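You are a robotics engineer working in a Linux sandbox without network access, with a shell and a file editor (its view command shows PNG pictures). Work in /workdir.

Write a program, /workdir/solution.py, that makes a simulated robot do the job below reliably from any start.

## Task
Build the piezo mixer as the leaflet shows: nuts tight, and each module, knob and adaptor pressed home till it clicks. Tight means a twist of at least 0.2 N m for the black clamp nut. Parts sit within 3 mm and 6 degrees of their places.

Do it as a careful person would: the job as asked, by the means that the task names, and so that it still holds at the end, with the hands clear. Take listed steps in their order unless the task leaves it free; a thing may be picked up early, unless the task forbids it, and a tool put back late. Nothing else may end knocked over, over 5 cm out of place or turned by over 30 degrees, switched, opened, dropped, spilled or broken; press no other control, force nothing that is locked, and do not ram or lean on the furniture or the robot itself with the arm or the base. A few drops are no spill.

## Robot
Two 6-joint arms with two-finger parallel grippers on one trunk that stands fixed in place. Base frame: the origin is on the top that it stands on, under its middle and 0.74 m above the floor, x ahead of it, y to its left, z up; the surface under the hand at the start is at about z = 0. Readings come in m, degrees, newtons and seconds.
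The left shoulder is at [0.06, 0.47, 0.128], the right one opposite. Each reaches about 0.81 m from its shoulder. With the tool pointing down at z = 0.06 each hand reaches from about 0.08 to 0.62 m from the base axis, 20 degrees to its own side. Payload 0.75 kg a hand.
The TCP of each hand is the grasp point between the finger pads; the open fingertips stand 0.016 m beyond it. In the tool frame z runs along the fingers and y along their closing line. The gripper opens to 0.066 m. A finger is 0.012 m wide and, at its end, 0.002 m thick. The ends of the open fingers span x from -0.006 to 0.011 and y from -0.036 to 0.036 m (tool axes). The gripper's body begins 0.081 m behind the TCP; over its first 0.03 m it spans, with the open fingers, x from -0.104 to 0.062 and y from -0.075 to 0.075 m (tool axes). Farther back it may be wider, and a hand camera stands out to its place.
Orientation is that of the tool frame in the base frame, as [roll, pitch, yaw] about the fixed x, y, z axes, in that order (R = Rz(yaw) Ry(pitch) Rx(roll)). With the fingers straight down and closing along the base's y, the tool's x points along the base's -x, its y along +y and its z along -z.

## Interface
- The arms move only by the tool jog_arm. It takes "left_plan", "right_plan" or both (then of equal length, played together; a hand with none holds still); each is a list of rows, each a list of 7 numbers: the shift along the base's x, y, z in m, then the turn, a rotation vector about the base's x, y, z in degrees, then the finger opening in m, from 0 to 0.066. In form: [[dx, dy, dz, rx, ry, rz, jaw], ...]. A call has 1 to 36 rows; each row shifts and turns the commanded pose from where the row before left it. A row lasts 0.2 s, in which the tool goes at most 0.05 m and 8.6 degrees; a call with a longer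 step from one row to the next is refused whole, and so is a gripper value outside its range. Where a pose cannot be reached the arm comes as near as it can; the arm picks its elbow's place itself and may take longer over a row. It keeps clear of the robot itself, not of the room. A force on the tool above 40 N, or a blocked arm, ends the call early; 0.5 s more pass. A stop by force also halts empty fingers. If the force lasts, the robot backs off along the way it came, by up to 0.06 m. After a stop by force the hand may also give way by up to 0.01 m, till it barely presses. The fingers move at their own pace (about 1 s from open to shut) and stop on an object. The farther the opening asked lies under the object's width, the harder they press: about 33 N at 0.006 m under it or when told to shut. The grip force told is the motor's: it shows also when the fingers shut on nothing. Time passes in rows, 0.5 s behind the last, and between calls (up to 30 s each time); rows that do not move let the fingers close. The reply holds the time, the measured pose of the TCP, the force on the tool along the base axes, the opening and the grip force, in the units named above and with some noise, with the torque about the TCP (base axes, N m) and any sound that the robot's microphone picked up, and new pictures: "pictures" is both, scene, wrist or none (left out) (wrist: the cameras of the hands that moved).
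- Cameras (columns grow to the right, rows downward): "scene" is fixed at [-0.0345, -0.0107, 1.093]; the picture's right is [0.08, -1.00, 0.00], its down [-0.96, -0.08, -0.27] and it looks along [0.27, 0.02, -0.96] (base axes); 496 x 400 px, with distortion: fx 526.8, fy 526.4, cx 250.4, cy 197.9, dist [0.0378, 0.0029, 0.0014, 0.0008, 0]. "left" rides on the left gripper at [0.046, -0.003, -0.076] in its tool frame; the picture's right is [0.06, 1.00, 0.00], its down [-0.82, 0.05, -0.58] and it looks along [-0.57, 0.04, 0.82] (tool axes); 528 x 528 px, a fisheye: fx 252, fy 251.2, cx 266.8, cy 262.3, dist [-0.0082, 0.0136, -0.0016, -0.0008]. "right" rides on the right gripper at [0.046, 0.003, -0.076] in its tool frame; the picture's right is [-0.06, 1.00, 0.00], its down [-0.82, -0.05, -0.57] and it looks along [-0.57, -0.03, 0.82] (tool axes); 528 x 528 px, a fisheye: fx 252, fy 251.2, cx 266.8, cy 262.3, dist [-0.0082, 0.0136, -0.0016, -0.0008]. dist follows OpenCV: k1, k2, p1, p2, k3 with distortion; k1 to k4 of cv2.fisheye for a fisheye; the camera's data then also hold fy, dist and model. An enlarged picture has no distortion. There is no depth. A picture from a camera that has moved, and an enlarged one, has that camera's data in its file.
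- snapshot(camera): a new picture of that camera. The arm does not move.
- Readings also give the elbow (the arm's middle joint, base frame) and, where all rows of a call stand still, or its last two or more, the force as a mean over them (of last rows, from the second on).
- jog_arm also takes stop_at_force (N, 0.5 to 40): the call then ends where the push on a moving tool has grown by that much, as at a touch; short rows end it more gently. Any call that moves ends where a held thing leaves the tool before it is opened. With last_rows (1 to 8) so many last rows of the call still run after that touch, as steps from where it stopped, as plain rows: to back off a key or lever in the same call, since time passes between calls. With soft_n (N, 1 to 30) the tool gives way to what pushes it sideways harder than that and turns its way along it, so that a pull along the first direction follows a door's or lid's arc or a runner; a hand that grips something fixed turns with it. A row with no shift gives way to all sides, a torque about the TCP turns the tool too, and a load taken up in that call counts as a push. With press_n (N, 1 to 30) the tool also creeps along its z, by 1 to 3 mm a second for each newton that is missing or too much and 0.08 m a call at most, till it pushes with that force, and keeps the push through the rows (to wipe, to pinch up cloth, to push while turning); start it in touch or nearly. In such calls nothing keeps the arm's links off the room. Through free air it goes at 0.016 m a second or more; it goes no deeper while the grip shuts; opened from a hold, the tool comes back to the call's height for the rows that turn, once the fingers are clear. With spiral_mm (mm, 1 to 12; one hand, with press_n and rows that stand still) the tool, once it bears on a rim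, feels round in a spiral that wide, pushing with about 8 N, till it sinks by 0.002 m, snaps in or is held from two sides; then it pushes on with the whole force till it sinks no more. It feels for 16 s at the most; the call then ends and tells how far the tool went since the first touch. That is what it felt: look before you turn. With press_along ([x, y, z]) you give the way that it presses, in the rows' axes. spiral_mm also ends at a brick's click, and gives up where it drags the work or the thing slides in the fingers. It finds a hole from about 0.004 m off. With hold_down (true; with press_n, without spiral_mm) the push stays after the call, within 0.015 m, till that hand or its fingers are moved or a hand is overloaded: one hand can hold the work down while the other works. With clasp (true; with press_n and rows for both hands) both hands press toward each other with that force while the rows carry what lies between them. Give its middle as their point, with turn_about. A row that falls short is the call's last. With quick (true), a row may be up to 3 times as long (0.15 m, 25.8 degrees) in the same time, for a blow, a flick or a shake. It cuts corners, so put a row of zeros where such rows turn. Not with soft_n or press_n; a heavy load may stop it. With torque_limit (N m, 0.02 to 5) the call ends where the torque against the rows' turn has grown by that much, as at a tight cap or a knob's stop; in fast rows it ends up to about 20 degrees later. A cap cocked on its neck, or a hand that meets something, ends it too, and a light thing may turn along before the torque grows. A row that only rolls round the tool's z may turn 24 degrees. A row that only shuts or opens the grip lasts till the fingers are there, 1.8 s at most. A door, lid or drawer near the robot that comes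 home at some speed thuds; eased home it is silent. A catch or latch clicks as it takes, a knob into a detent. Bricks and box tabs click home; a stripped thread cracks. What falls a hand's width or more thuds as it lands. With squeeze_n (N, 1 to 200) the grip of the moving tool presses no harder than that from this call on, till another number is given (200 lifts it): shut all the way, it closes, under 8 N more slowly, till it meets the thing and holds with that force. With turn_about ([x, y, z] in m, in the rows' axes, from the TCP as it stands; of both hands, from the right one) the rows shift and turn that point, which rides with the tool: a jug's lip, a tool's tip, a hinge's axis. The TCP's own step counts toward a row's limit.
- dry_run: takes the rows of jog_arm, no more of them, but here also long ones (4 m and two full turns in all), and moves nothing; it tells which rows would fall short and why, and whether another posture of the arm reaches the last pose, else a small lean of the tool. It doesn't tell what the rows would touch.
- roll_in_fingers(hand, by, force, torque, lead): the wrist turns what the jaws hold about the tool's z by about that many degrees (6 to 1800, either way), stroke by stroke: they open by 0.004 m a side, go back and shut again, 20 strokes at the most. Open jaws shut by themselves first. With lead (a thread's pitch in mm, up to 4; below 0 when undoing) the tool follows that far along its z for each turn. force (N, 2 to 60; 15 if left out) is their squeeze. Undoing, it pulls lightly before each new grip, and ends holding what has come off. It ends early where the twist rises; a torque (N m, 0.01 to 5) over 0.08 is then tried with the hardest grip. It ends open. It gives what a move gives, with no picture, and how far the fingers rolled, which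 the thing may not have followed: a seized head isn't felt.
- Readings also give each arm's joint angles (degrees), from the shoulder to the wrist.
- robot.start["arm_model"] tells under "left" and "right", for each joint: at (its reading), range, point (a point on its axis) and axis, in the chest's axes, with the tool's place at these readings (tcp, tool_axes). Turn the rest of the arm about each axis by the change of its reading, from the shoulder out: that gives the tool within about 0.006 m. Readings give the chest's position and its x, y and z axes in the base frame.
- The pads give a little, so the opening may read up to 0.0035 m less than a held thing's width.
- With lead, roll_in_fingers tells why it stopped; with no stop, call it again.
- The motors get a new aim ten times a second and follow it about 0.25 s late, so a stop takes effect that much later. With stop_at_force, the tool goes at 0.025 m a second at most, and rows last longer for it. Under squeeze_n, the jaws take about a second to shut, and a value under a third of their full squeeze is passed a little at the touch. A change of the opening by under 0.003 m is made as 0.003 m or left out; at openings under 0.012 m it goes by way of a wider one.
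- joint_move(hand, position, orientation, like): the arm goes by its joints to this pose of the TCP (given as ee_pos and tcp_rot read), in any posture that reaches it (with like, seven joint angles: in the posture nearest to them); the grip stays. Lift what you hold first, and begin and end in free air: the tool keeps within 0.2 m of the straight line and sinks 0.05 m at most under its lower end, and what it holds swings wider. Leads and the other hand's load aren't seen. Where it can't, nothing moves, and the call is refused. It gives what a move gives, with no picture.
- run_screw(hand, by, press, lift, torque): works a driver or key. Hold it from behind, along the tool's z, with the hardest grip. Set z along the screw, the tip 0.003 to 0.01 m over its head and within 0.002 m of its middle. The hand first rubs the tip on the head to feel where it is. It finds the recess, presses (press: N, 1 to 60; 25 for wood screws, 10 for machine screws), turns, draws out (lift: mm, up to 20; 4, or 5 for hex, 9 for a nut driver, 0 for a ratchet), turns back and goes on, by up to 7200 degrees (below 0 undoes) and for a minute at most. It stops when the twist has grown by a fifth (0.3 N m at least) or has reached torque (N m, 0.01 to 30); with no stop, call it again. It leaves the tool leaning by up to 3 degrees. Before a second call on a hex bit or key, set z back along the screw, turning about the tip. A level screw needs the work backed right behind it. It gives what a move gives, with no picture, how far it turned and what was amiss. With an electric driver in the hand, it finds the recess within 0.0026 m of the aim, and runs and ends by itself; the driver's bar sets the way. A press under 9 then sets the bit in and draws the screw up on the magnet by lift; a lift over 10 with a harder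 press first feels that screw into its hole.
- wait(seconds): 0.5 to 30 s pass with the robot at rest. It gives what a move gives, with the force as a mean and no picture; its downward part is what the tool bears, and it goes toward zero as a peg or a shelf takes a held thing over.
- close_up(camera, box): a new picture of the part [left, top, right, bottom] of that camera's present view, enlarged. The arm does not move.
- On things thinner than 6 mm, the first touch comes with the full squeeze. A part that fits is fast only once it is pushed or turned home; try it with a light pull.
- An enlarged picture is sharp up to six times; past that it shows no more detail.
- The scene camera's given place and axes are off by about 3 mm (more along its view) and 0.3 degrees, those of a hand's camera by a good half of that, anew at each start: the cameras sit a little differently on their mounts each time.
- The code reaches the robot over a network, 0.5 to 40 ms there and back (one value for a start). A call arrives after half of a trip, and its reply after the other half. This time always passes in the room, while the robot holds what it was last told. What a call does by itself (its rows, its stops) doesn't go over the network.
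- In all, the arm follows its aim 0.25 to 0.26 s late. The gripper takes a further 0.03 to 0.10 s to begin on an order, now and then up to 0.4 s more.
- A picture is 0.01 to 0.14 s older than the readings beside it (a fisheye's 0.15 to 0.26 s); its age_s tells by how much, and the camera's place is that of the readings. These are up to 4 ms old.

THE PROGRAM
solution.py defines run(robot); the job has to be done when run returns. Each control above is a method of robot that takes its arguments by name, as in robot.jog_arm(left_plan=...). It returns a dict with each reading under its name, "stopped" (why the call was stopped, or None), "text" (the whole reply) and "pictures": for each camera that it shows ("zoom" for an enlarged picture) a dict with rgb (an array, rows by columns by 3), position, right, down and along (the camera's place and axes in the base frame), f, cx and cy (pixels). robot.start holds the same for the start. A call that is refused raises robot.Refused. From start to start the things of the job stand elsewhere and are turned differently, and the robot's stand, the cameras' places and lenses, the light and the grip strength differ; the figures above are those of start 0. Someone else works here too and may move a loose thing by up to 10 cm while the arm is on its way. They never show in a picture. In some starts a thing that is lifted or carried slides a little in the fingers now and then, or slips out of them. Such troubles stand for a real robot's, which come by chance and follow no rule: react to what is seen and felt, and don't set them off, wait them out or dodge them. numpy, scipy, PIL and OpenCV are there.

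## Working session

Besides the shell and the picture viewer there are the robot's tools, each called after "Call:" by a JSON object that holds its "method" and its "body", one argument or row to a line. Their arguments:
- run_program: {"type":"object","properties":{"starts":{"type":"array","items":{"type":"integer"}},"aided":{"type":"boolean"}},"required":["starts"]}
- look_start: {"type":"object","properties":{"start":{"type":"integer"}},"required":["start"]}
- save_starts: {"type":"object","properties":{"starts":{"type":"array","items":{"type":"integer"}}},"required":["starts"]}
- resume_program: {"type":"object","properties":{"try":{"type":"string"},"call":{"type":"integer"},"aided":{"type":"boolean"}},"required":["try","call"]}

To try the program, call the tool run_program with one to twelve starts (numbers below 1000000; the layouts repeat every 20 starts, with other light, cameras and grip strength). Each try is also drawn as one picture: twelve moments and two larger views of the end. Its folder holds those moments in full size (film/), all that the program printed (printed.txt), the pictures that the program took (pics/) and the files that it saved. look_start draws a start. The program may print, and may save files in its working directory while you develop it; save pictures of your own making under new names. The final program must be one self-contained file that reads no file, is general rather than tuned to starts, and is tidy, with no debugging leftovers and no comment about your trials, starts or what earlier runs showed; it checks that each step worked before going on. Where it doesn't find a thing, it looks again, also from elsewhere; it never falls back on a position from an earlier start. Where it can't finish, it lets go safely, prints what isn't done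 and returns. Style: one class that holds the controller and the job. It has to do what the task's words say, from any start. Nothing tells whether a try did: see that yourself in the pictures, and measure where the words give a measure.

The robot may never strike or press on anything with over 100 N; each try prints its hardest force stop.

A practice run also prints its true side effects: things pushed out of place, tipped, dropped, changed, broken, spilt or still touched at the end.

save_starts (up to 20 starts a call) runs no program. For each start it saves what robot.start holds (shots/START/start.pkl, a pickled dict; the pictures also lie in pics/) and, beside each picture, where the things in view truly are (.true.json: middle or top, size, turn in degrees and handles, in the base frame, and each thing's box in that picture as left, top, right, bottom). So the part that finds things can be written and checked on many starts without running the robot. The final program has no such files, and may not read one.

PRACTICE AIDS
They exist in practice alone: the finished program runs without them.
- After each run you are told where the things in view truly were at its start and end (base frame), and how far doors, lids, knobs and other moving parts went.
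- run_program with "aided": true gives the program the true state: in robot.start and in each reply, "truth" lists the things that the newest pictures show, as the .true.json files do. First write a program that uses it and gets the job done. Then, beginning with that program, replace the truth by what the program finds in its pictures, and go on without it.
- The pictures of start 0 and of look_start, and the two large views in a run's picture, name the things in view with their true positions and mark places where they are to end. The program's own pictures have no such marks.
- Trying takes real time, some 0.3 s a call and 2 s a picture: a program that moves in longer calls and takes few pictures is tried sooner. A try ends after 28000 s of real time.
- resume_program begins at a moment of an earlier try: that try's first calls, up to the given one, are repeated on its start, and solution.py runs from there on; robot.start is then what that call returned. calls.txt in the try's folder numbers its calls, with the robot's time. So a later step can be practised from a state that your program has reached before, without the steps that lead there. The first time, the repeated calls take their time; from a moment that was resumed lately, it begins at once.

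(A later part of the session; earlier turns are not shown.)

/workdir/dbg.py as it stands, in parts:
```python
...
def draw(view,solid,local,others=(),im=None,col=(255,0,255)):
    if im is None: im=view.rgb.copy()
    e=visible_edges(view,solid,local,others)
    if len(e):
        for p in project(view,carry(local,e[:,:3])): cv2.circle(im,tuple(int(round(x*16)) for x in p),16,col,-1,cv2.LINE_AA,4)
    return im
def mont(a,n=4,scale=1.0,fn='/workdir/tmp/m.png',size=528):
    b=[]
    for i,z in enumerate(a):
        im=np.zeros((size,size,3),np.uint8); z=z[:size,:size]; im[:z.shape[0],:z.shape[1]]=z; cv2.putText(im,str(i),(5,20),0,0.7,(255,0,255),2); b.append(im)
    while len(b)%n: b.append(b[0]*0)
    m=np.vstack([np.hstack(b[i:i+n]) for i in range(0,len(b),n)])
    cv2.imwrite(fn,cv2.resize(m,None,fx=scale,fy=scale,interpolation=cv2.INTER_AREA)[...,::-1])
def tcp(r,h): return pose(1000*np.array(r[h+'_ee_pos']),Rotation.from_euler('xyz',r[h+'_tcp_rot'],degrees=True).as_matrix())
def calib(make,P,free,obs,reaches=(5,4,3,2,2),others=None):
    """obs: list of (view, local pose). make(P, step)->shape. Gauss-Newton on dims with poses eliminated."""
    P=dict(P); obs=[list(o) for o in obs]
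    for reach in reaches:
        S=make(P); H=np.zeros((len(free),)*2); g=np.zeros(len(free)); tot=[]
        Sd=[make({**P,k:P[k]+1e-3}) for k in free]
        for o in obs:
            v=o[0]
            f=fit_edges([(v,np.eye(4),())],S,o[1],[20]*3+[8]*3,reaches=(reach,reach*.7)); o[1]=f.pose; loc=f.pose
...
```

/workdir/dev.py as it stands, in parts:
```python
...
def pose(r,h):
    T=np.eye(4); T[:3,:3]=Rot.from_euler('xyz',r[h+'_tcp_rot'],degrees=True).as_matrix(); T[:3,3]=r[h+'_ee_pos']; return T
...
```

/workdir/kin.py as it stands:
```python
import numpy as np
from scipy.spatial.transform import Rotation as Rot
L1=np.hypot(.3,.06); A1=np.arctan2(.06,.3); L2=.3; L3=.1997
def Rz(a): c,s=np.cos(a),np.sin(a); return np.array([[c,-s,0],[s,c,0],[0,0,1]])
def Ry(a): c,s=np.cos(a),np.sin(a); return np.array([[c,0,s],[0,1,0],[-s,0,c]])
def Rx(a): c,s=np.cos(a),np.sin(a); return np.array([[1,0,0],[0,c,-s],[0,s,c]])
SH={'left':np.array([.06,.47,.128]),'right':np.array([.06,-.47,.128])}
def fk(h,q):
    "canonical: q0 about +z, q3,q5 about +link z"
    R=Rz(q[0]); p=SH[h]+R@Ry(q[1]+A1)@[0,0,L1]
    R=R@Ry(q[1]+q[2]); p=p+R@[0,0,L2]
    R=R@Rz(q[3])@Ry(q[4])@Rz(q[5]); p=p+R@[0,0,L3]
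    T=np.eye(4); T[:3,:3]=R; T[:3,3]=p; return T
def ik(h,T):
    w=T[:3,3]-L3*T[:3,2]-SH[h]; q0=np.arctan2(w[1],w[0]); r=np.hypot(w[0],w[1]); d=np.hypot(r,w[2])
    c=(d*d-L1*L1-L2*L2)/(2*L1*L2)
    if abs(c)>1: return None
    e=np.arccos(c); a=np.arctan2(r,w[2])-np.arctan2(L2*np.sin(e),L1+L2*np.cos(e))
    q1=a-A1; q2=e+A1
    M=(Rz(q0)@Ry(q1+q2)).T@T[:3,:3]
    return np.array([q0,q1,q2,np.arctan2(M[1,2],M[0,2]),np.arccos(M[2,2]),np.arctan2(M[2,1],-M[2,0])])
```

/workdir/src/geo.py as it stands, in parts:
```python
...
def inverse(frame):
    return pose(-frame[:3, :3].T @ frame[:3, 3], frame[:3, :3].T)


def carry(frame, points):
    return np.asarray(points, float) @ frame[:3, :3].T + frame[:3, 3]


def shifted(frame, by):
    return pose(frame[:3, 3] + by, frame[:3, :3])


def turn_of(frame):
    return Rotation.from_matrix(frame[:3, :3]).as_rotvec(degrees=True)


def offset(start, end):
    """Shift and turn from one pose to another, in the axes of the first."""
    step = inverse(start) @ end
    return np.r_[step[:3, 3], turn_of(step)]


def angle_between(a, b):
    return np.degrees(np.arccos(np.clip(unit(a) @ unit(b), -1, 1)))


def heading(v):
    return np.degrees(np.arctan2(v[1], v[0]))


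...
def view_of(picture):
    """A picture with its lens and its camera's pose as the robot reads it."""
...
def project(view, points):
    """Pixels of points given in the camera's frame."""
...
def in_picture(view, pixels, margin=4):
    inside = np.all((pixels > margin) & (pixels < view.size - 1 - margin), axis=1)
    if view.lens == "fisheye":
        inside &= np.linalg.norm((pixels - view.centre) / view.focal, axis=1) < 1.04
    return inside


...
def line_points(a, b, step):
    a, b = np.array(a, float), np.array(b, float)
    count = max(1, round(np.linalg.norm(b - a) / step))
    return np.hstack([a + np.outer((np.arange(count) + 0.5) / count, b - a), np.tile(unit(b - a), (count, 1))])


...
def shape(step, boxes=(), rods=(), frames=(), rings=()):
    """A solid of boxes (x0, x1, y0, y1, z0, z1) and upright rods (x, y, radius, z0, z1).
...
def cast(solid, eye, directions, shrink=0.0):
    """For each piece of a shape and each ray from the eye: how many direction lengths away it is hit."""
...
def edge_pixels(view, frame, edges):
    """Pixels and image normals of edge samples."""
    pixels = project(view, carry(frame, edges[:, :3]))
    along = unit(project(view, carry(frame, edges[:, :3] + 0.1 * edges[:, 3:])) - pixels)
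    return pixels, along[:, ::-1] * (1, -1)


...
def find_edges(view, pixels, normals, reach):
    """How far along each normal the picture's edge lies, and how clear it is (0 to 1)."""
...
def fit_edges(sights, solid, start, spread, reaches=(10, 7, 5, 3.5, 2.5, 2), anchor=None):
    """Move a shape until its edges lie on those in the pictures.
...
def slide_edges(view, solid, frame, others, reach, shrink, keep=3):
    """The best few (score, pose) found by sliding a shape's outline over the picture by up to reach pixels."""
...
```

```bash
cd /workdir; cat runs/007_*/printed.txt | head; cat >> kin.py <<'E'
def jac(h,q):
    T=fk(h,q); J=np.zeros((6,6))
    for j in range(6):
        d=np.zeros(6); d[j]=1e-6; U=fk(h,q+d)
        J[:3,j]=(U[:3,3]-T[:3,3])/1e-6; J[3:,j]=Rot.from_matrix(U[:3,:3]@T[:3,:3].T).as_rotvec()/1e-6
    return J
E
cat > tmp/f1.py <<'E'
import sys; sys.path.insert(0,'/workdir')
from dev import *
np.set_printoptions(precision=2,suppress=True,linewidth=200)
for run in('007_start10','007_start23'):
  L=pickle.load(open(f'runs/{run}/log.pkl','rb'))
  for h in('left','right'):
    E=[];S=[];TA=[];G=[]
    for l in L:
      if l['tag']=='step':
        qm=ik(h,pose(l['r'],h)); qc=ik(h,l['cmd'][h]); J=jac(h,qm); T=pose(l['r'],h)
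        E.append(np.degrees(qc-qm)); S.append(l['sg'][h]); TA.append(J.T@np.r_[l['r'][h+'_force'],l['r'][h+'_torque']])
        # gravity basis: unit weight at tcp, moments along tool axes
        G.append(np.column_stack([J[2]]+[J[3:].T@np.cross(T[:3,k],[0,0,1]) for k in range(3)]))
    E,S,TA,G=map(np.array,(E,S,TA,G))
    print(run,h)
    for j in range(6):
        A=np.column_stack([S[:,j],np.ones(len(S))]); c=np.linalg.lstsq(A,E[:,j],rcond=None)[0]; r=E[:,j]-A@c
        A2=np.column_stack([A,G[:,j]]); c2=np.linalg.solve(A2.T@A2+1e-4*np.eye(6),A2.T@E[:,j]); r2=E[:,j]-A2@c2
        ct=np.linalg.lstsq(A,TA[:,j],rcond=None)[0]
        print(j+1,'band,off',c,'sd %.2f'%r.std(),'| grav',c2,'sd %.2f'%r2.std(),'| tau',ct,'sd %.2f'%(TA[:,j]-A@ct).std(),'k Nm/rad %.0f'%(ct[0]/np.radians(c[0])))
E
python3 tmp/f1.py
```

```text
007_start10 left
1 band,off [-0.02  0.02] sd 0.68 | grav [-0.02  0.02  0.   -0.   -0.    0.  ] sd 0.68 | tau [-0.04 -0.03] sd 0.17 k Nm/rad 137
2 band,off [ 0.78 -0.  ] sd 0.36 | grav [ 0.8   0.7   3.89  0.6   0.61 -0.64] sd 0.18 | tau [-0.23  0.19] sd 0.46 k Nm/rad -17
3 band,off [0.38 0.23] sd 0.34 | grav [  0.42  -6.3  -23.78  -0.72  -0.65   4.51] sd 0.17 | tau [-1.11  0.03] sd 0.48 k Nm/rad -167
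4 band,off [0.25 0.09] sd 0.91 | grav [ 0.18 -0.26  0.17  0.61  1.04  0.84] sd 0.15 | tau [-0.05 -0.03] sd 0.12 k Nm/rad -11
5 band,off [ 0.19 -0.75] sd 0.40 | grav [ 0.33 -1.43 -0.01  1.05  0.9  -0.06] sd 0.18 | tau [-0.09 -0.02] sd 0.62 k Nm/rad -27
6 band,off [0.23 0.02] sd 0.85 | grav [ 0.21 -0.06  0.   -3.17  1.18  0.  ] sd 0.73 | tau [-0.01  0.  ] sd 0.02 k Nm/rad -3
007_start10 right
1 band,off [0.08 0.33] sd 0.65 | grav [ 0.08  0.33  0.    0.   -0.    0.  ] sd 0.65 | tau [-0.03  0.03] sd 0.15 k Nm/rad -20
2 band,off [0.83 0.46] sd 0.36 | grav [ 0.79  0.76  3.03  0.58 -0.69 -0.69] sd 0.13 | tau [-0.19  0.07] sd 0.37 k Nm/rad -13
3 band,off [0.36 0.34] sd 0.35 | grav [  0.37 -11.57 -41.74  -0.38   0.65   8.5 ] sd 0.18 | tau [-0.92  0.03] sd 0.48 k Nm/rad -147
4 band,off [ 0.12 -0.36] sd 0.88 | grav [ 0.14 -0.1   0.11  0.9  -1.16  0.57] sd 0.11 | tau [-0.03  0.02] sd 0.10 k Nm/rad -14
5 band,off [ 0.15 -1.03] sd 0.57 | grav [ 0.18 -1.86 -0.05  0.67 -1.14 -0.23] sd 0.24 | tau [-0.05 -0.16] sd 0.58 k Nm/rad -19
6 band,off [0.09 0.2 ] sd 0.74 | grav [ 0.02  0.3   0.   -1.5   0.14  0.  ] sd 0.72 | tau [-0.01  0.  ] sd 0.02 k Nm/rad -9
007_start23 left
1 band,off [ 0.19 -0.08] sd 0.50 | grav [ 0.19 -0.08  0.   -0.    0.    0.  ] sd 0.50 | tau [-0.08 -0.03] sd 0.16 k Nm/rad -24
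2 band,off [0.8  0.03] sd 0.40 | grav [ 0.83  1.16  4.86  0.33  0.42 -1.25] sd 0.13 | tau [-0.25  0.09] sd 0.48 k Nm/rad -18
3 band,off [0.41 0.17] sd 0.23 | grav [  0.41  -4.95 -18.48  -0.29  -0.47   3.78] sd 0.16 | tau [-1.04 -0.12] sd 0.52 k Nm/rad -146
4 band,off [-0.02  0.24] sd 0.68 | grav [0.17 0.06 0.11 0.76 0.82 0.56] sd 0.15 | tau [-0.05  0.01] sd 0.13 k Nm/rad 157
5 band,off [ 0.24 -0.59] sd 0.39 | grav [ 0.26 -1.34 -0.12  0.6   1.01 -0.6 ] sd 0.19 | tau [-0.19 -0.28] sd 0.59 k Nm/rad -45
6 band,off [ 0.24 -0.29] sd 0.66 | grav [ 0.21 -0.18  0.   -1.31 -0.35  0.  ] sd 0.65 | tau [-0.01 -0.  ] sd 0.02 k Nm/rad -3
007_start23 right
1 band,off [0.2  0.24] sd 0.58 | grav [ 0.2   0.24  0.    0.   -0.   -0.  ] sd 0.58 | tau [-0.02  0.01] sd 0.17 k Nm/rad -5
2 band,off [0.94 0.38] sd 0.52 | grav [ 0.83  1.26  4.61  0.27 -0.63 -0.85] sd 0.14 | tau [-0.17  0.18] sd 0.40 k Nm/rad -10
3 band,off [0.38 0.45] sd 0.36 | grav [  0.41 -11.65 -42.1   -0.31   0.58   9.  ] sd 0.17 | tau [-1.11  0.1 ] sd 0.48 k Nm/rad -167
4 band,off [ 0.34 -0.06] sd 0.82 | grav [ 0.16 -0.08  0.17  0.65 -1.12  0.85] sd 0.13 | tau [-0.07 -0.02] sd 0.12 k Nm/rad -12
5 band,off [ 0.22 -1.03] sd 0.49 | grav [ 0.14 -1.7  -0.01  0.49 -0.92 -0.04] sd 0.20 | tau [-0.24  0.06] sd 0.64 k Nm/rad -62
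6 band,off [0.09 0.33] sd 0.79 | grav [ 0.09  0.38  0.    1.41  0.9  -0.  ] sd 0.75 | tau [-0.01  0.  ] sd 0.02 k Nm/rad -7
```

```bash
cd /workdir; cat > tmp/f2.py <<'E'
import sys; sys.path.insert(0,'/workdir')
from dev import *
np.set_printoptions(precision=2,suppress=True,linewidth=200)
for run in('007_start10','007_start23'):
  L=pickle.load(open(f'runs/{run}/log.pkl','rb'))
  for h in('left','right'):
    E=[];S=[];JJ=[];Q=[];TA=[]
    for l in L:
      if l['tag']=='step':
        qm=ik(h,pose(l['r'],h)); qc=ik(h,l['cmd'][h]); J=jac(h,qm)
        E.append(np.degrees(qc-qm)); S.append(l['sg'][h]); JJ.append(J); Q.append(np.degrees(qm)); TA.append(J.T@np.r_[l['r'][h+'_force'],l['r'][h+'_torque']])
    E,S,JJ,Q,TA=map(np.array,(E,S,JJ,Q,TA))
    g=np.repeat(np.arange(14),3); band=[];sd=[];tb=[]
    for j in range(6):
        A=np.column_stack([S[:,j],np.eye(14)[g]]); c=np.linalg.lstsq(A,E[:,j],rcond=None)[0]; band.append(c[0]); sd.append((E[:,j]-A@c).std()*1.25)
        tb.append(np.linalg.lstsq(A,TA[:,j],rcond=None)[0][0])
    print(run,h,'band',np.array(band),'sd',np.array(sd),'tau',np.array(tb))
    if run=='007_start10':
      for k in range(14):
        r=(E-S*band)[g==k].mean(0); J=JJ[3*k]; c=J@np.radians(r); a=np.radians(Q[3*k,0]); R=Rz(a).T
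        print(np.round(Q[3*k]),r,R@c[:3]*1000,R@np.degrees(c[3:]),(TA-S*tb)[g==k].mean(0)[1:5])
E
python3 tmp/f2.py
```

```text
007_start10 left band [0.16 0.78 0.39 0.19 0.27 0.2 ] sd [0.13 0.21 0.16 0.12 0.16 0.24] tau [-0.04 -0.24 -1.11 -0.01 -0.11 -0.02]
[ -43.  -24.  120.   13.   77. -132.] [ 1.09 -0.26  0.7  -1.16 -1.41  1.04] [ 0.91  0.8  -3.07] [-1.05 -0.7  -0.13] [ 0.27 -0.12 -0.17 -0.24]
[-37.   5.  95.   4.  86.   4.] [-0.3  -0.1  -0.13  0.75 -0.28 -0.45] [1.54 0.72 1.3 ] [ 0.79 -0.53 -0.  ] [ 0.02  0.17 -0.07 -0.09]
[-41. -25. 122.   7.  89.  30.] [-0.94  0.12  0.5   1.03 -1.09 -1.07] [ 2.31  0.23 -2.85] [ 1.12 -0.58 -0.13] [ 0.06  0.15  0.06 -0.1 ]
[-43. -33. 131.  10.  80. -87.] [ 0.99  0.55  0.13 -0.84 -0.71  1.04] [ 1.75  0.45 -2.93] [-0.8   0.15 -0.04] [-0.02  0.1   0.08 -0.14]
[-36. -21. 120.  -4.  70. -99.] [ 0.86  0.31  0.34 -1.25 -0.75  1.35] [ 1.72  0.21 -2.67] [-0.97 -0.2  -0.22] [ 0.23 -0.28  0.07 -0.27]
[-27. -20. 121.  -5.  79. -62.] [ 0.2   0.55  0.01 -0.3  -0.43  0.39] [ 1.99 -0.14 -2.38] [-0.29  0.1  -0.1 ] [0.05 0.27 0.08 0.02]
[-34.   2.  96.  -7.  84.  16.] [-0.44 -0.45  0.12  0.9  -0.65 -0.49] [1.07 0.32 1.81] [ 0.92 -0.92 -0.  ] [ 0.22 -0.11  0.03 -0.  ]
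[-44.  -3. 103.  -7.  86.  -4.] [-0.42 -0.04 -0.13  0.58 -0.38 -0.24] [ 1.64 -0.32  0.43] [ 0.61 -0.52 -0.25] [0.28 0.08 0.1  0.22]
[-60. -11. 109.  15.  87.  18.] [-0.66 -0.14  0.54  1.02 -0.79 -1.05] [ 1.12  0.1  -1.24] [ 1.05 -0.64  0.01] [-0.17 -0.41 -0.09 -0.52]
[-29.  -2. 104.  -9.  74. -90.] [ 0.55  0.02  0.05 -1.11 -0.37  1.17] [ 1.47 -0.11  0.28] [-0.97 -0.47 -0.32] [ 0.4  -0.02  0.01  0.09]
[-48.  -0.  98.  11.  80.  31.] [-0.54 -0.48  0.59  1.07 -1.2  -0.85] [1.65 0.07 0.74] [ 1.   -1.23 -0.08] [ 0.56  0.15 -0.12  0.61]
[ -71.   -3.  101.    7.   93. -111.] [ 0.6  -0.28  0.34 -0.86 -0.95  0.36] [ 1.2  0.3 -1. ] [-0.93 -0.84  0.25] [ 0.25  0.09 -0.09  0.03]
[-35. -25. 119.  -4.  96.  36.] [-0.91 -0.06  0.51  0.8  -1.15 -0.49] [ 1.65 -0.29 -3.08] [ 0.9  -0.66 -0.41] [-0.05  0.14 -0.05 -0.01]
[-39.  -5. 108.  -0.  66. -35.] [-0.39  0.21 -0.37  0.49  0.   -0.42] [ 1.81 -0.91  0.79] [ 0.39 -0.15 -0.08] [ 0.52  0.15 -0.09  0.04]
007_start10 right band [0.1  0.79 0.36 0.16 0.18 0.16] sd [0.11 0.14 0.18 0.13 0.19 0.14] tau [-0.05 -0.21 -0.91 -0.04 -0.15 -0.01]
[ 51. -23. 118.   8.  78.  78.] [-0.43  0.77  0.47  0.55 -1.   -1.05] [ 2.9  -0.2  -5.48] [0.4  0.11 0.42] [0.02 0.42 0.09 0.24]
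[ 44.  -5. 104.   9.  80. -48.] [ 0.92 -0.29  0.99 -1.41 -2.3   0.75] [ 2.85  0.38 -4.1 ] [-1.44 -1.46  0.05] [ 0.29 -0.08  0.04 -0.08]
[ 52. -11. 111.  11.  87. -15.] [ 1.04  0.23  0.58 -1.3  -1.55  0.6 ] [ 2.23  0.5  -5.36] [-1.4  -0.6   0.39] [ 0.14  0.24  0.06 -0.1 ]
[ 42. -22. 120.   7.  92.  -8.] [ 1.19  0.42  0.7  -1.19 -1.6   0.82] [ 2.46  0.18 -6.21] [-1.34 -0.35  0.36] [0.28 0.15 0.01 0.07]
[ 31.  -4. 105.  -0.  69.  35.] [ 0.29  0.55 -0.14 -0.51 -0.47  0.48] [ 2.71  0.25 -2.45] [-0.42 -0.06 -0.08] [ 0.16 -0.07  0.03  0.16]
[ 47. -15. 112.  -5.  76.  79.] [-0.35  0.86  0.18  0.46 -0.77 -0.31] [ 2.86 -0.25 -5.35] [ 0.43  0.3  -0.03] [-0.36 -0.28 -0.04 -0.62]
[ 59.  -6. 104.  10.  93.  30.] [ 0.34  0.65  0.19 -0.52 -0.84  0.01] [ 2.63 -0.05 -4.99] [-0.54  0.02  0.25] [ 0.08  0.24 -0.01 -0.06]
[ 37.  -7. 108.  -2.  68.  74.] [-0.16  0.7  -0.09  0.38 -0.43 -0.44] [ 2.53  0.27 -3.59] [0.29 0.2  0.22] [ 0.03 -0.06  0.01 -0.32]
[ 34.  -0.  97. -11.  86. 111.] [-0.63  0.11  0.28  0.97 -0.94 -0.57] [ 1.78 -0.46 -2.94] [ 1.01 -0.41  0.  ] [ 0.08 -0.05 -0.13 -0.37]
[ 47.   8.  87.   8.  92. 101.] [-0.42  0.06  0.29  1.04 -0.73 -0.6 ] [ 1.7   0.87 -1.59] [ 1.1  -0.46 -0.01] [ 0.01 -0.26 -0.03 -0.44]
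[ 58. -19. 114.   3.  81.  44.] [ 0.    0.86  0.23 -0.3  -0.76 -0.12] [ 2.99 -1.05 -5.18] [-0.31  0.32  0.1 ] [0.4  0.22 0.   0.13]
[ 41. -21. 117.   3.  80. -29.] [ 1.36  0.21  0.81 -1.61 -1.77  1.56] [ 2.85  0.62 -5.21] [-1.51 -0.68 -0.1 ] [-0.16  0.3   0.1  -0.18]
[ 27. -14. 114.  13.  78.   8.] [ 0.89  0.55  0.16 -1.02 -0.92  0.58] [ 2.31  0.96 -4.26] [-1.01 -0.06  0.29] [-0.3  -0.26  0.16 -0.63]
[ 34. -13. 111. -14.  76.  41.] [ 0.59  0.83  0.06 -0.67 -0.3   1.18] [ 2.4   1.06 -4.2 ] [-0.54  0.32 -0.38] [ 0.36 -0.11  0.07 -0.13]
007_start23 left band [0.15 0.82 0.39 0.18 0.22 0.17] sd [0.12 0.13 0.11 0.15 0.14 0.23] tau [-0.04 -0.12 -1.13 -0.05 -0.2  -0.01]
007_start23 right band [0.1  0.78 0.41 0.18 0.2  0.1 ] sd [0.1  0.13 0.11 0.12 0.11 0.17] tau [ 0.   -0.14 -1.14 -0.07 -0.4  -0.01]
```

```bash
cd /workdir
cat > src/arm.py <<'E'
from geo import *
#--
# ---------------------------------------------------------------- arms

FRICTION = np.array([0.12, 0.75, 0.36, 0.16, 0.2, 0.14])  # how far each joint trails its command
FINEST = np.array([0.02, 0.04, 0.03, 0.04, 0.04, 0.08])   # joint steps too small to be worth asking for
OPEN = 66.0


def read_pose(reply, side):
    turn = Rotation.from_euler("xyz", reply[side + "_tcp_rot"], degrees=True).as_matrix()
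    return pose(1000 * np.array(reply[side + "_ee_pos"]), turn)


def arm_of(start, side):
    """The build and the state of one arm."""
    model = start["arm_model"][side]
    points = 1000 * np.array(model["point"])
    upper, ranges = points[3] - points[1], np.delete(np.array(model["range"]), 2, axis=0)
    lens = view_of(start["pictures"][side])
    read = read_pose(start, side)
    out = np.cross(model["axis"][1], Z)
    return SimpleNamespace(
        side=side, sign=1 if side == "left" else -1,
        shoulder=points[1] + 1000 * np.array(start["chest position"]),
        lengths=np.linalg.norm([upper, points[5] - points[3], 1000 * np.array(model["tcp"]) - points[5]], axis=1),
        crook=np.degrees(np.arctan2(upper @ out, upper[2])) - model["at"][1],
        low=np.maximum(ranges[:, 0] + 6, [-180, -180, 20, -120, 18, -180]), high=ranges[:, 1] - 6,
        lens=lens, mount=inverse(read) @ lens.pose,
        read=read, aim=read, sag=(np.zeros(3), np.eye(3)), jaw=OPEN, gap=OPEN,
        force=np.zeros(3), fixes=[], held=None, grip=None)


def links(arm, q):
    """The frames at the shoulder, the elbow, the wrist and the TCP for joint angles q."""
    shoulder = pose(arm.shoulder, q[0] * Z)
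    elbow = shoulder @ pose(turn=(q[1] + arm.crook) * Y) @ pose(arm.lengths[0] * Z, (q[2] - arm.crook) * Y)
    wrist = elbow @ pose(arm.lengths[1] * Z, q[3] * Z)
    return shoulder, elbow, wrist, wrist @ pose(turn=q[4] * Y) @ pose(arm.lengths[2] * Z, q[5] * Z)


def joints(arm, tool):
    """Joint angles for a pose of the TCP; beyond its reach the arm is taken as stretched."""
    upper, fore, hand = arm.lengths
    wrist = tool[:3, 3] - hand * tool[:3, 2] - arm.shoulder
    bend = np.arccos(np.clip((wrist @ wrist - upper ** 2 - fore ** 2) / (2 * upper * fore), -1, 1))
    lean = (np.arctan2(np.hypot(*wrist[:2]), wrist[2])
            - np.arctan2(fore * np.sin(bend), upper + fore * np.cos(bend)))
    lean, bend = np.degrees([lean, bend])
    rest = (pose(turn=heading(wrist) * Z) @ pose(turn=(lean + bend) * Y))[:3, :3].T @ tool[:3, :3]
    return np.array([heading(wrist), lean - arm.crook, bend + arm.crook,
                     heading(rest[:, 2]), angle_between(rest[:, 2], Z), heading(rest[2, :2] * (-1, 1))])


def slack(arm, tool):
    """How far, in degrees, the joints stay inside their working range at a pose; negative if out of it."""
    q = joints(arm, tool)
    return min((q - arm.low).min(), (arm.high - q).min())


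def hand_pose(at, yaw=0.0, lean=0.0):
    """Fingers down at a point. At yaw 0 they close along y; lean turns them about their closing line."""
    return pose(at, yaw * Z) @ pose(turn=(180 + lean) * Y)


def between(start, end, count):
    turn = turn_of(inverse(start) @ end)
    return [pose(start[:3, 3] + t * (end[:3, 3] - start[:3, 3]), (start @ pose(turn=t * turn))[:3, :3])
            for t in np.arange(1, count + 1) / count]
E
cat > src/ctl.py <<'E'
from arm import *
#--
class Control:
    def __init__(self, robot):
        self.robot = robot
        self.arms = {side: arm_of(robot.start, side) for side in ("left", "right")}
        self.scene = view_of(robot.start["pictures"]["scene"])

    # ------------------------------------------------------------ moving

    def call(self, control, **arguments):
        reply = getattr(self.robot, control)(**arguments)
        for side, arm in self.arms.items():
            if side + "_ee_pos" in reply:
                arm.read = read_pose(reply, side)
                arm.gap = 1000 * reply[side + "_finger_gap"]
                arm.force = np.array(reply[side + "_force"])
        return reply

    def command_for(self, arm, read):
        """The command under which the soft arm rests at a given reading."""
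        return pose(read[:3, 3] + arm.sag[0], read[:3, :3] @ arm.sag[1])

    def send(self, arm, aims, **options):
        """Run the commanded pose through a list of poses, one row each."""
        for first in range(0, len(aims), 36):
            rows = []
            for aim in aims[first:first + 36]:
                turn = turn_of(aim @ inverse(arm.aim))
                rows.append([*((aim[:3, 3] - arm.aim[:3, 3]) / 1000).tolist(), *turn.tolist(), arm.jaw / 1000])
                arm.aim = aim
            reply = self.call("jog_arm", **{arm.side + "_plan": rows}, **options)
            if reply["stopped"] or "out of reach" in reply["text"]:
                arm.aim = self.command_for(arm, arm.read)
                break
        return reply

    def follow(self, arm, path, hold=1, **options):
        """Lead the joint readings along a path, making up for the joints' friction."""
        path = np.vstack([joints(arm, arm.read), path])
        steps = np.diff(path, axis=0)
        leads = FRICTION * np.clip(steps * len(steps) / FINEST, -1, 1) ** 3
        wanted = [path[0] + leads[0], *(path[1:] + leads), *[path[-1] + leads[-1]] * hold, path[-1]]
        reply = self.send(arm, [self.command_for(arm, links(arm, q)[3]) for q in wanted], **options)
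        arm.sag = arm.aim[:3, 3] - arm.read[:3, 3], arm.read[:3, :3].T @ arm.aim[:3, :3]
        return reply

    def glide(self, arm, read, pace=12.0, **options):
        """Move straight to a reading."""
        way = offset(arm.read, read)
        count = int(max(np.linalg.norm(way[:3]) / pace, np.linalg.norm(way[3:]) / 5)) + 1
        return self.follow(arm, [joints(arm, p) for p in between(arm.read, read, count)], **options)

    def swing(self, arm, read):
        start, end = joints(arm, arm.read), joints(arm, read)
        count = int((np.abs(end - start) * (2, 2, 1.5, 1, 1, 1)).sum() / 6.5) + 1
        return self.follow(arm, np.linspace(start, end, count + 1)[1:])

    def set_jaw(self, arm, opening, **options):
        arm.jaw = float(np.clip(opening, 0, OPEN))
        return self.send(arm, [arm.aim], **options)

    # ------------------------------------------------------------ pictures

    def picture(self, arm, points=None, margin=1.15):
        """An enlarged picture around points (read frame), from a hand's camera or the scene camera."""
        lens = arm.lens if arm else self.scene
        camera = arm.read @ arm.mount if arm else lens.pose
        pixels = project(lens, carry(inverse(camera), points))
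        low, high = np.clip([pixels.min(axis=0), pixels.max(axis=0)], 0, lens.size)
        half = np.minimum(lens.size / 2 * max(1 / 6, (margin * (high - low) / lens.size).max()), lens.size / 2)
        middle = np.clip((low + high) / 2, half, lens.size - half)
        box = np.round(np.r_[middle - half, middle + half]).astype(int).tolist()
        return view_of(self.call("close_up", camera=arm.side if arm else "scene", box=box)["pictures"]["zoom"])
E
cat > solution.py <<'E'
import sys; sys.path.insert(0,'/workdir/src')
from ctl import *
import pickle
np.set_printoptions(precision=2,suppress=True,linewidth=200)
def run(robot):
    c=Control(robot); L,R=c.arms['left'],c.arms['right']; rng=np.random.default_rng(0); log=[]
    print(L.crook,L.lengths,joints(L,L.read),joints(R,R.read))
    c.swing(L,hand_pose((200,380,200),-40))
    T=hand_pose((330,-40,150)); c.swing(R,T); print(offset(T,R.read))
    E=[]
    for k in range(16):
        T=shifted(T,rng.normal(0,1.5,3)); e=[]
        for i in range(3): c.glide(R,T); e.append(offset(T,R.read))
        c.glide(R,shifted(T,(0,0,-10)),pace=3); e.append(offset(shifted(T,(0,0,-10)),R.read))
        c.glide(R,T); e.append(offset(T,R.read)); c.glide(R,T)
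        E.append(e)
    print('rms',np.sqrt((np.array(E)**2).mean(0)),np.array(E).mean(0)[3])
    a=R.read; c.call('wait',seconds=5); print('creep',offset(a,R.read))
    def snap(arm,tag):
        r=c.call('snapshot',camera=arm.side); log.append(dict(tag=tag,side=arm.side,pic=r['pictures'][arm.side],read=arm.read,gap=arm.gap))
    def zoom(arm,P,rad,tag):
        pts=np.array(P)+rad*np.vstack([np.eye(3),-np.eye(3)])
        v=c.picture(arm,pts); log.append(dict(tag=tag,side=arm and arm.side,view=v,read=arm and arm.read,gap=arm and arm.gap,reads=(L.read,R.read)))
    def view(arm,P,yaw,lean,dist,rad,tag):
        T=hand_pose(P,yaw,lean)@pose((8,0,-dist))
        U=arm.read.copy(); U[2,3]=max(U[2,3],150); c.glide(arm,U,30)
        U=T.copy(); U[2,3]=max(U[2,3],150); c.swing(arm,U); c.glide(arm,T,20); zoom(arm,P,rad,tag)
    for yaw,lean in((0,0),(0,-25),(60,-20)): view(R,(199,-106,45),yaw,lean,70,40,'adaptor')
    for yaw,lean in((0,0),(0,-20),(90,-25)): view(R,(378,-146,55),yaw,lean,65,28,'stud'); zoom(R,(350,-100,45),70,'console')
    for yaw,lean in((0,0),(30,-25)): view(R,(269,-76,44),yaw,lean,50,18,'jack'); zoom(R,(290,-60,45),70,'console')
    view(R,(448,-146,25),0,-15,90,25,'bar')
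    for yaw,lean in((0,0),(0,-30)): view(R,(427,-344,16),yaw,lean,60,22,'nut')
    for yaw,lean in((0,0),(0,-30)): view(R,(192,-232,18),yaw,lean,50,20,'knob')
    view(R,(370,-205,40),90,-30,60,50,'module'); zoom(R,(370,-150,45),90,'modcon')
    c.glide(R,shifted(R.read,(0,0,80)),30)
    c.swing(R,hand_pose((150,-230,130),60))
    for j in(66,45,26,12,0): c.set_jaw(R,j); snap(R,'finger')
    c.set_jaw(R,40)
    for yaw in(0,90):
        c.swing(R,hand_pose((250,-20,160),yaw)); c.swing(L,hand_pose((250,215,170),-90,-55) ); 
        zoom(L,(250,-20,220),130,'hand'); zoom(L,(250,-20,190),60,'hand')
    pickle.dump(log,open('log.pkl','wb'))
E
```

```text
(no output)
```

Call:
{"method": "run_program", "body": {
  "starts": [24],
  "aided": true
}}

```text
start 24: the program ran to its end; ended at 351 s after 191 calls; force stops 0; side effects: none; picture: runs/008_start24/film.png
truly, at the start (base frame, m): locking bar middle [0.448, -0.04, 0.021], turned -90.0 degrees; red module middle [0.427, 0.324, 0.016], turned 80.0 degrees; yellow module middle [0.37, -0.205, 0.032], turned -94.0 degrees; green module middle [0.37, 0.195, 0.032], turned -88.0 degrees; blue module middle [0.371, -0.27, 0.032], turned -90.0 degrees; white module middle [0.37, 0.13, 0.032], turned -86.0 degrees; red gain knob middle [0.255, 0.356, 0.009], turned 178.0 degrees; yellow gain knob middle [0.31, 0.324, 0.009], turned -54.0 degrees; green gain knob middle [0.192, -0.232, 0.018], turned -42.0 degrees; blue gain knob middle [0.221, 0.262, 0.018], turned 10.0 degrees; white master knob middle [0.335, -0.313, 0.018], turned 120.0 degrees; gold jack adaptor middle [0.199, 0.026, 0.041], turned -88.0 degrees; gold jack adaptor middle [0.199, -0.018, 0.041], turned -89.0 degrees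; gold jack adaptor middle [0.199, -0.062, 0.041], turned -91.0 degrees; gold jack adaptor middle [0.199, -0.106, 0.041], turned -91.0 degrees; black clamp nut middle [0.427, -0.344, 0.016], turned 58.0 degrees
truly, at the end (base frame, m): locking bar middle [0.448, -0.04, 0.021], turned -90.0 degrees; red module middle [0.427, 0.324, 0.016], turned 80.0 degrees; yellow module middle [0.37, -0.205, 0.032], turned -94.0 degrees; green module middle [0.37, 0.195, 0.032], turned -88.0 degrees; blue module middle [0.371, -0.27, 0.032], turned -90.0 degrees; white module middle [0.37, 0.13, 0.032], turned -86.0 degrees; red gain knob middle [0.255, 0.356, 0.009], turned 178.0 degrees; yellow gain knob middle [0.31, 0.324, 0.009], turned -54.0 degrees; green gain knob middle [0.192, -0.232, 0.018], turned -42.0 degrees; blue gain knob middle [0.221, 0.262, 0.018], turned 10.0 degrees; white master knob middle [0.335, -0.313, 0.018], turned 120.0 degrees; gold jack adaptor middle [0.199, 0.026, 0.041], turned -88.0 degrees; gold jack adaptor middle [0.199, -0.018, 0.041], turned -89.0 degrees; gold jack adaptor middle [0.199, -0.062, 0.041], turned -91.0 degrees; gold jack adaptor middle [0.199, -0.106, 0.041], turned -91.0 degrees; black clamp nut middle [0.427, -0.344, 0.016], turned 58.0 degrees
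11.223510903045195 [305.87 299.97 199.81] [-50.2    7.46  79.55  -0.05  93.55 -50.1 ] [ 53.31  24.85  54.28  -0.04 101.59  53.3 ]
[ 0.7 -2.4  2.   0.1  0.3  0.1]
rms [[0.8  0.74 3.32 0.3  0.22 0.1 ]
 [0.54 0.82 1.91 0.17 0.21 0.17]
 [0.85 0.76 2.05 0.17 0.16 0.14]
 [0.75 0.99 2.24 0.19 0.16 0.19]
 [0.76 0.7  2.22 0.21 0.2  0.15]] [ 0.15 -0.69  0.9   0.1   0.06  0.02]
creep [-0.1  0.5 -0.5 -0.1  0.   0. ]
```

```bash
cd /workdir; python3 - <<'E'
from dbg import *
L=pickle.load(open('runs/008_start24/log.pkl','rb'))
print([(i,l['tag']) for i,l in enumerate(L)])
sel=[l['view'].rgb for l in L if l['tag'] in('adaptor','stud','jack','bar','nut','knob','hand')]
mont(sel[:2]+sel[3:6]+sel[7:9]+sel[10:11]+sel[12:]+[l['pic']['rgb'] for l in L if l['tag']=='finger'][2:5],n=4,scale=0.8)
E
```

```text
[(0, 'adaptor'), (1, 'adaptor'), (2, 'adaptor'), (3, 'stud'), (4, 'console'), (5, 'stud'), (6, 'console'), (7, 'stud'), (8, 'console'), (9, 'jack'), (10, 'console'), (11, 'jack'), (12, 'console'), (13, 'bar'), (14, 'nut'), (15, 'nut'), (16, 'knob'), (17, 'knob'), (18, 'module'), (19, 'modcon'), (20, 'finger'), (21, 'finger'), (22, 'finger'), (23, 'finger'), (24, 'finger'), (25, 'hand'), (26, 'hand'), (27, 'hand'), (28, 'hand')]
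```

View /workdir/tmp/m.png

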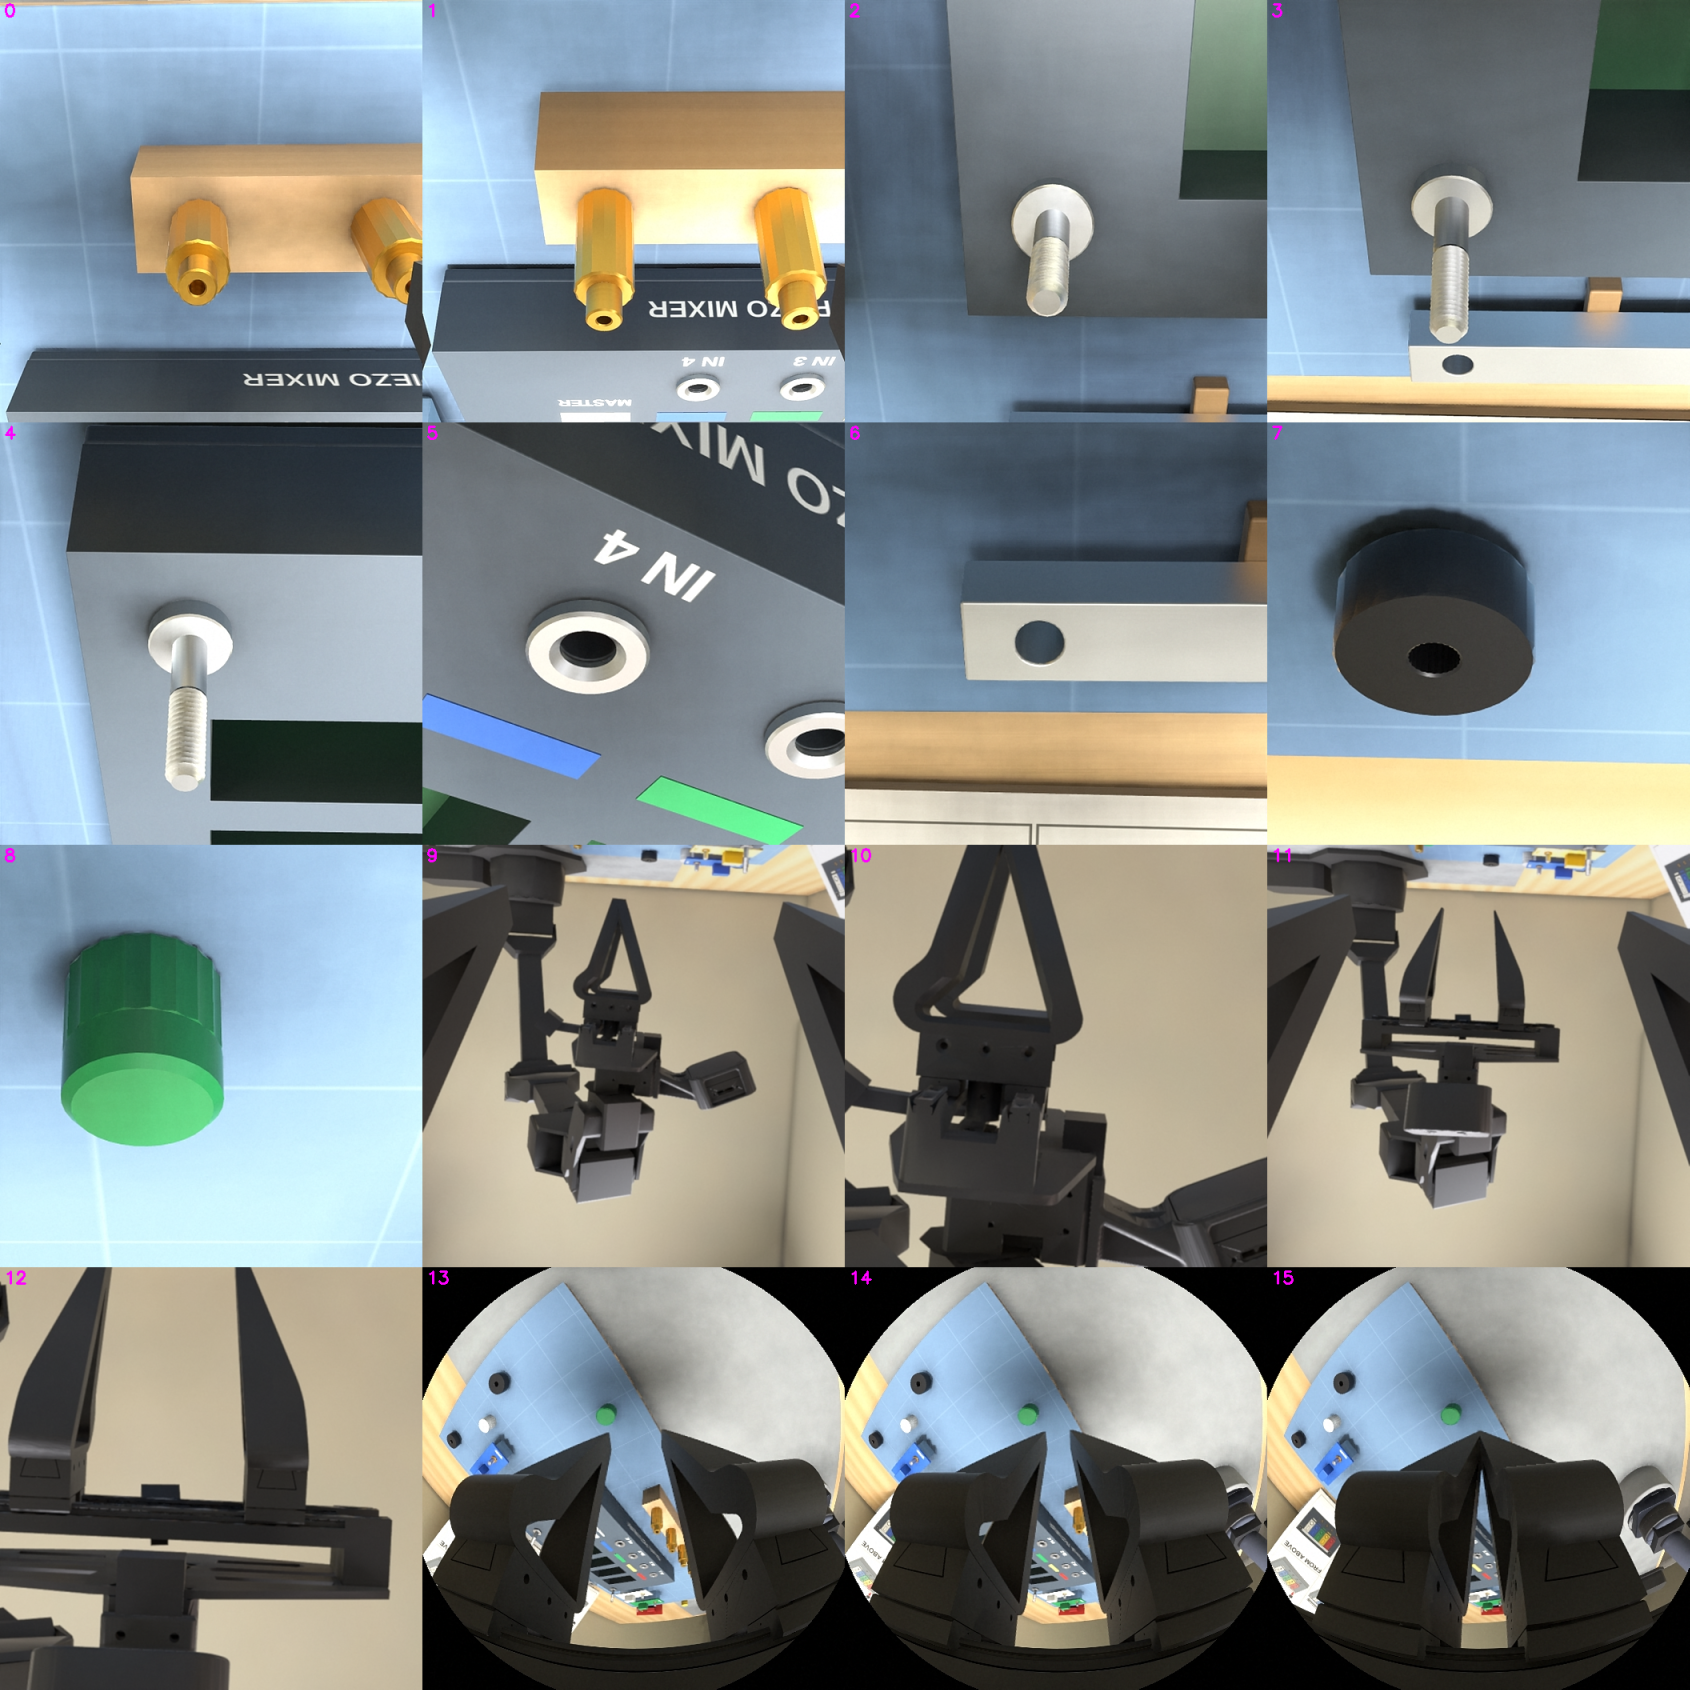

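```bash
cd /workdir; python3 - <<'E'
s=open('dbg.py').read()
i=s.index('def calib')
s=s[:i]+'''def calib(make,P,free,obs,reaches=(5,4,3,2,2),spread=[20]*3+[8]*3):
    """obs: list of (views, local pose). Gauss-Newton on dims with poses eliminated."""
    P=dict(P); obs=[[o[0] if isinstance(o[0],list) else [o[0]],o[1]] for o in obs]
    for reach in reaches:
        S=make(P); H=np.zeros((len(free),)*2); g=np.zeros(len(free)); tot=[]
        Sd=[make({**P,k:P[k]+1e-4}) for k in free]
        for o in obs:
            f=fit_edges([(v,np.eye(4),()) for v in o[0]],S,o[1],spread,reaches=(reach,reach*.7)); o[1]=f.pose; loc=f.pose
            def alle(s):
                eye=inverse(loc)[:3,3]; edges=[s.edges]
                for x,y,radius,z0,z1 in s.rods:
                    away=eye[:2]-(x,y); sp=np.arccos(min(1,radius/np.linalg.norm(away)))
                    for a in np.arctan2(away[1],away[0])+np.array([-sp,sp]):
                        foot=(x+radius*np.cos(a),y+radius*np.sin(a)); edges.append(line_points((*foot,z0),(*foot,z1),s.step))
                return np.vstack(edges)
            e=alle(S); eye=inverse(loc)[:3,3]; JP=[];JD=[];G=[];C=[]
            for v in o[0]:
                ok=in_picture(v,project(v,carry(loc,e[:,:3])))&(cast(S,eye,e[:,:3]-eye,0.03).min(axis=0)>1)
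                px,n=edge_pixels(v,loc,e[ok]); gap,cl=find_edges(v,px,n,reach)
                pull=np.column_stack([((project(v,carry(loc,e[ok,:3]+0.01*a))-px)*n).sum(1)/0.01 for a in (X,Y,Z)])
                JP.append(np.hstack([pull,np.radians(np.cross(e[ok,:3],pull))])); cols=[]
                for s in Sd:
                    e2=alle(s); cols.append((pull*(e2-e)[ok,:3]).sum(1)/1e-4 if e2.shape==e.shape else np.zeros(ok.sum()))
                JD.append(np.column_stack(cols)); G.append(gap); C.append(cl)
            Jp,Jd,gap,cl=np.vstack(JP),np.vstack(JD),np.concatenate(G),np.concatenate(C)
            w=cl/(1+(gap/max(0.8,reach*.4))**2)**2
            A=Jp.T@(w[:,None]*Jp)+1e-3*np.eye(6); B=Jp.T@(w[:,None]*Jd)
            H+=Jd.T@(w[:,None]*Jd)-B.T@np.linalg.solve(A,B); g+=Jd.T@(w*gap)-B.T@np.linalg.solve(A,Jp.T@(w*gap)); tot.append(f.share)
        d=np.linalg.solve(H+np.eye(len(free))*1,g)
        for k,x in zip(free,d): P[k]+=x
    print({k:round(float(P[k]),2) for k in P},np.round(tot,2))
    return P,obs
def search(v,S,W,reach=100,shrink=4,yaws=(-5,0,5),dzs=(-8,0,8),views=None,spread=[20,20,20,8,8,8]):
    c=[]
    for yaw in yaws:
        for dz in dzs: c+=slide_edges(v,S,inverse(v.pose)@pose(W[:3,3]+[0,0,dz],(0,0,yaw))@pose(turn=W[:3,:3]),(),reach,shrink)
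    c.sort(key=lambda x:-x[0])
    fs=[fit_edges([(v,np.eye(4),())],S,f,spread,reaches=(14,12,10,8,6,5,3.5,2.5,2)) for s,f in c[:8]]
    return max(fs,key=lambda f:f.count)
'''
open('dbg.py','w').write(s)
E
cat > tmp/c4.py <<'E'
import sys; sys.path.insert(0,'/workdir')
from dbg import *
L=pickle.load(open('runs/008_start24/log.pkl','rb'))
def console(p):
    return shape(1.5,boxes=[(-p['L'],p['L'],-p['W'],p['W'],-p['H'],0)],
      frames=[(p['s0'],p['s1'],y-p['sw'],y+p['sw'],0) for y in 36*np.arange(-2,3)]+[(p['l0'],p['l1'],y-p['lw'],y+p['lw'],p['lz']) for y in 36*np.arange(-2,3)],
      rods=[(p['jx'],y,p['jr'],0,p['jh']) for y in 36*np.arange(-1,3)]+[(p['tx'],y,p['tr'],0,p['th']) for y in (-p['ty'],p['ty'])]+[(p['tx'],y,p['ur'],p['th'],p['uh']) for y in (-p['ty'],p['ty'])],
      rings=[(p['jx'],y,p['ji'],p['jh']) for y in 36*np.arange(-1,3)]+[(p['tx'],y,p['vr'],p['vh']) for y in (-p['ty'],p['ty'])])
P=dict(L=75,W=122,H=34,s0=-12.6,s1=52.6,sw=12.6,l0=-34.3,l1=-26.9,lw=13.2,lz=0.3,jx=-54,jr=7,jh=2,ji=4.4,tx=56,ty=106,tr=7,th=3,ur=3,uh=33,vr=2,vh=34)
C=console(P); W=pose((322,-40,43)); obs=[]
for i in(4,6,8,10,12):
    v=L[i]['view']; f=search(v,C,W,60); obs.append(([v,L[i-1]['view']],f.pose)); T=L[i]['read']; true=W@inverse(f.pose)@inverse(v.pose)@T
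    print(f.share,true[:3,3]-T[:3,3],offset(T,true)[3:])
P,obs=calib(console,P,list(P),obs,reaches=(20,15,15,12,10,10,8,8,6,6,5,4,4,3,3,2,2))
out=[draw(o[0][1],console(P),o[1]) for o in obs]
def rack(p):
    ys=44*np.arange(4)-66
    return shape(1.5,boxes=[(-p['L'],p['L'],-p['W'],p['W'],-p['H'],0)],rods=[(0,y,p['r'],0,p['h']) for y in ys]+[(0,y,p['n'],p['h'],p['t']) for y in ys],rings=[(0,y,p['i'],p['t']) for y in ys])
Q=dict(L=13,W=82,H=24,r=7,h=28,n=4,t=38,i=2)
obs=[]
for i in(0,1,2):
    v=L[i]['view']; f=search(v,rack(Q),pose((199,-40,33))); obs.append((v,f.pose))
Q,obs=calib(rack,Q,list(Q),obs,reaches=(20,15,15,12,10,10,8,8,6,6,5,4,4,3,3,2,2))
out+=[draw(o[0][0],rack(Q),o[1]) for o in obs]
mont(out,scale=0.85)
E
python3 tmp/c4.py
```

```text
0.8359149904533136 [-2.4   2.51 -3.62] [ 1.84 -2.24 -2.93]
0.8522643030080064 [-3.45  4.93 -0.86] [ 0.78 -2.34 -3.85]
0.7209868934888619 [-5.37  1.75 -5.25] [ 1.1   1.89 -3.66]
0.6920541503817985 [-2.86  2.34 -4.63] [ 1.25 -2.45 -3.09]
0.7370146834301672 [-5.56  5.5  -2.53] [ 0.83 -1.73 -4.24]
{'L': 74.95, 'W': 121.85, 'H': 35.1, 's0': -12.63, 's1': 52.45, 'sw': 12.6, 'l0': -34.03, 'l1': -26.94, 'lw': 13.05, 'lz': 0.35, 'jx': -53.99, 'jr': 7.43, 'jh': 2.13, 'ji': 3.3, 'tx': 55.95, 'ty': 105.92, 'tr': 6.96, 'th': 3.35, 'ur': 2.95, 'uh': 30.93, 'vr': 0.63, 'vh': 33.97} [0.86 0.89 0.79 0.7  0.81]
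{'L': 12.05, 'W': 81.94, 'H': 28.1, 'r': 6.85, 'h': 25.61, 'n': 4.1, 't': 33.76, 'i': 1.67} [0.86 0.87 0.89]
```

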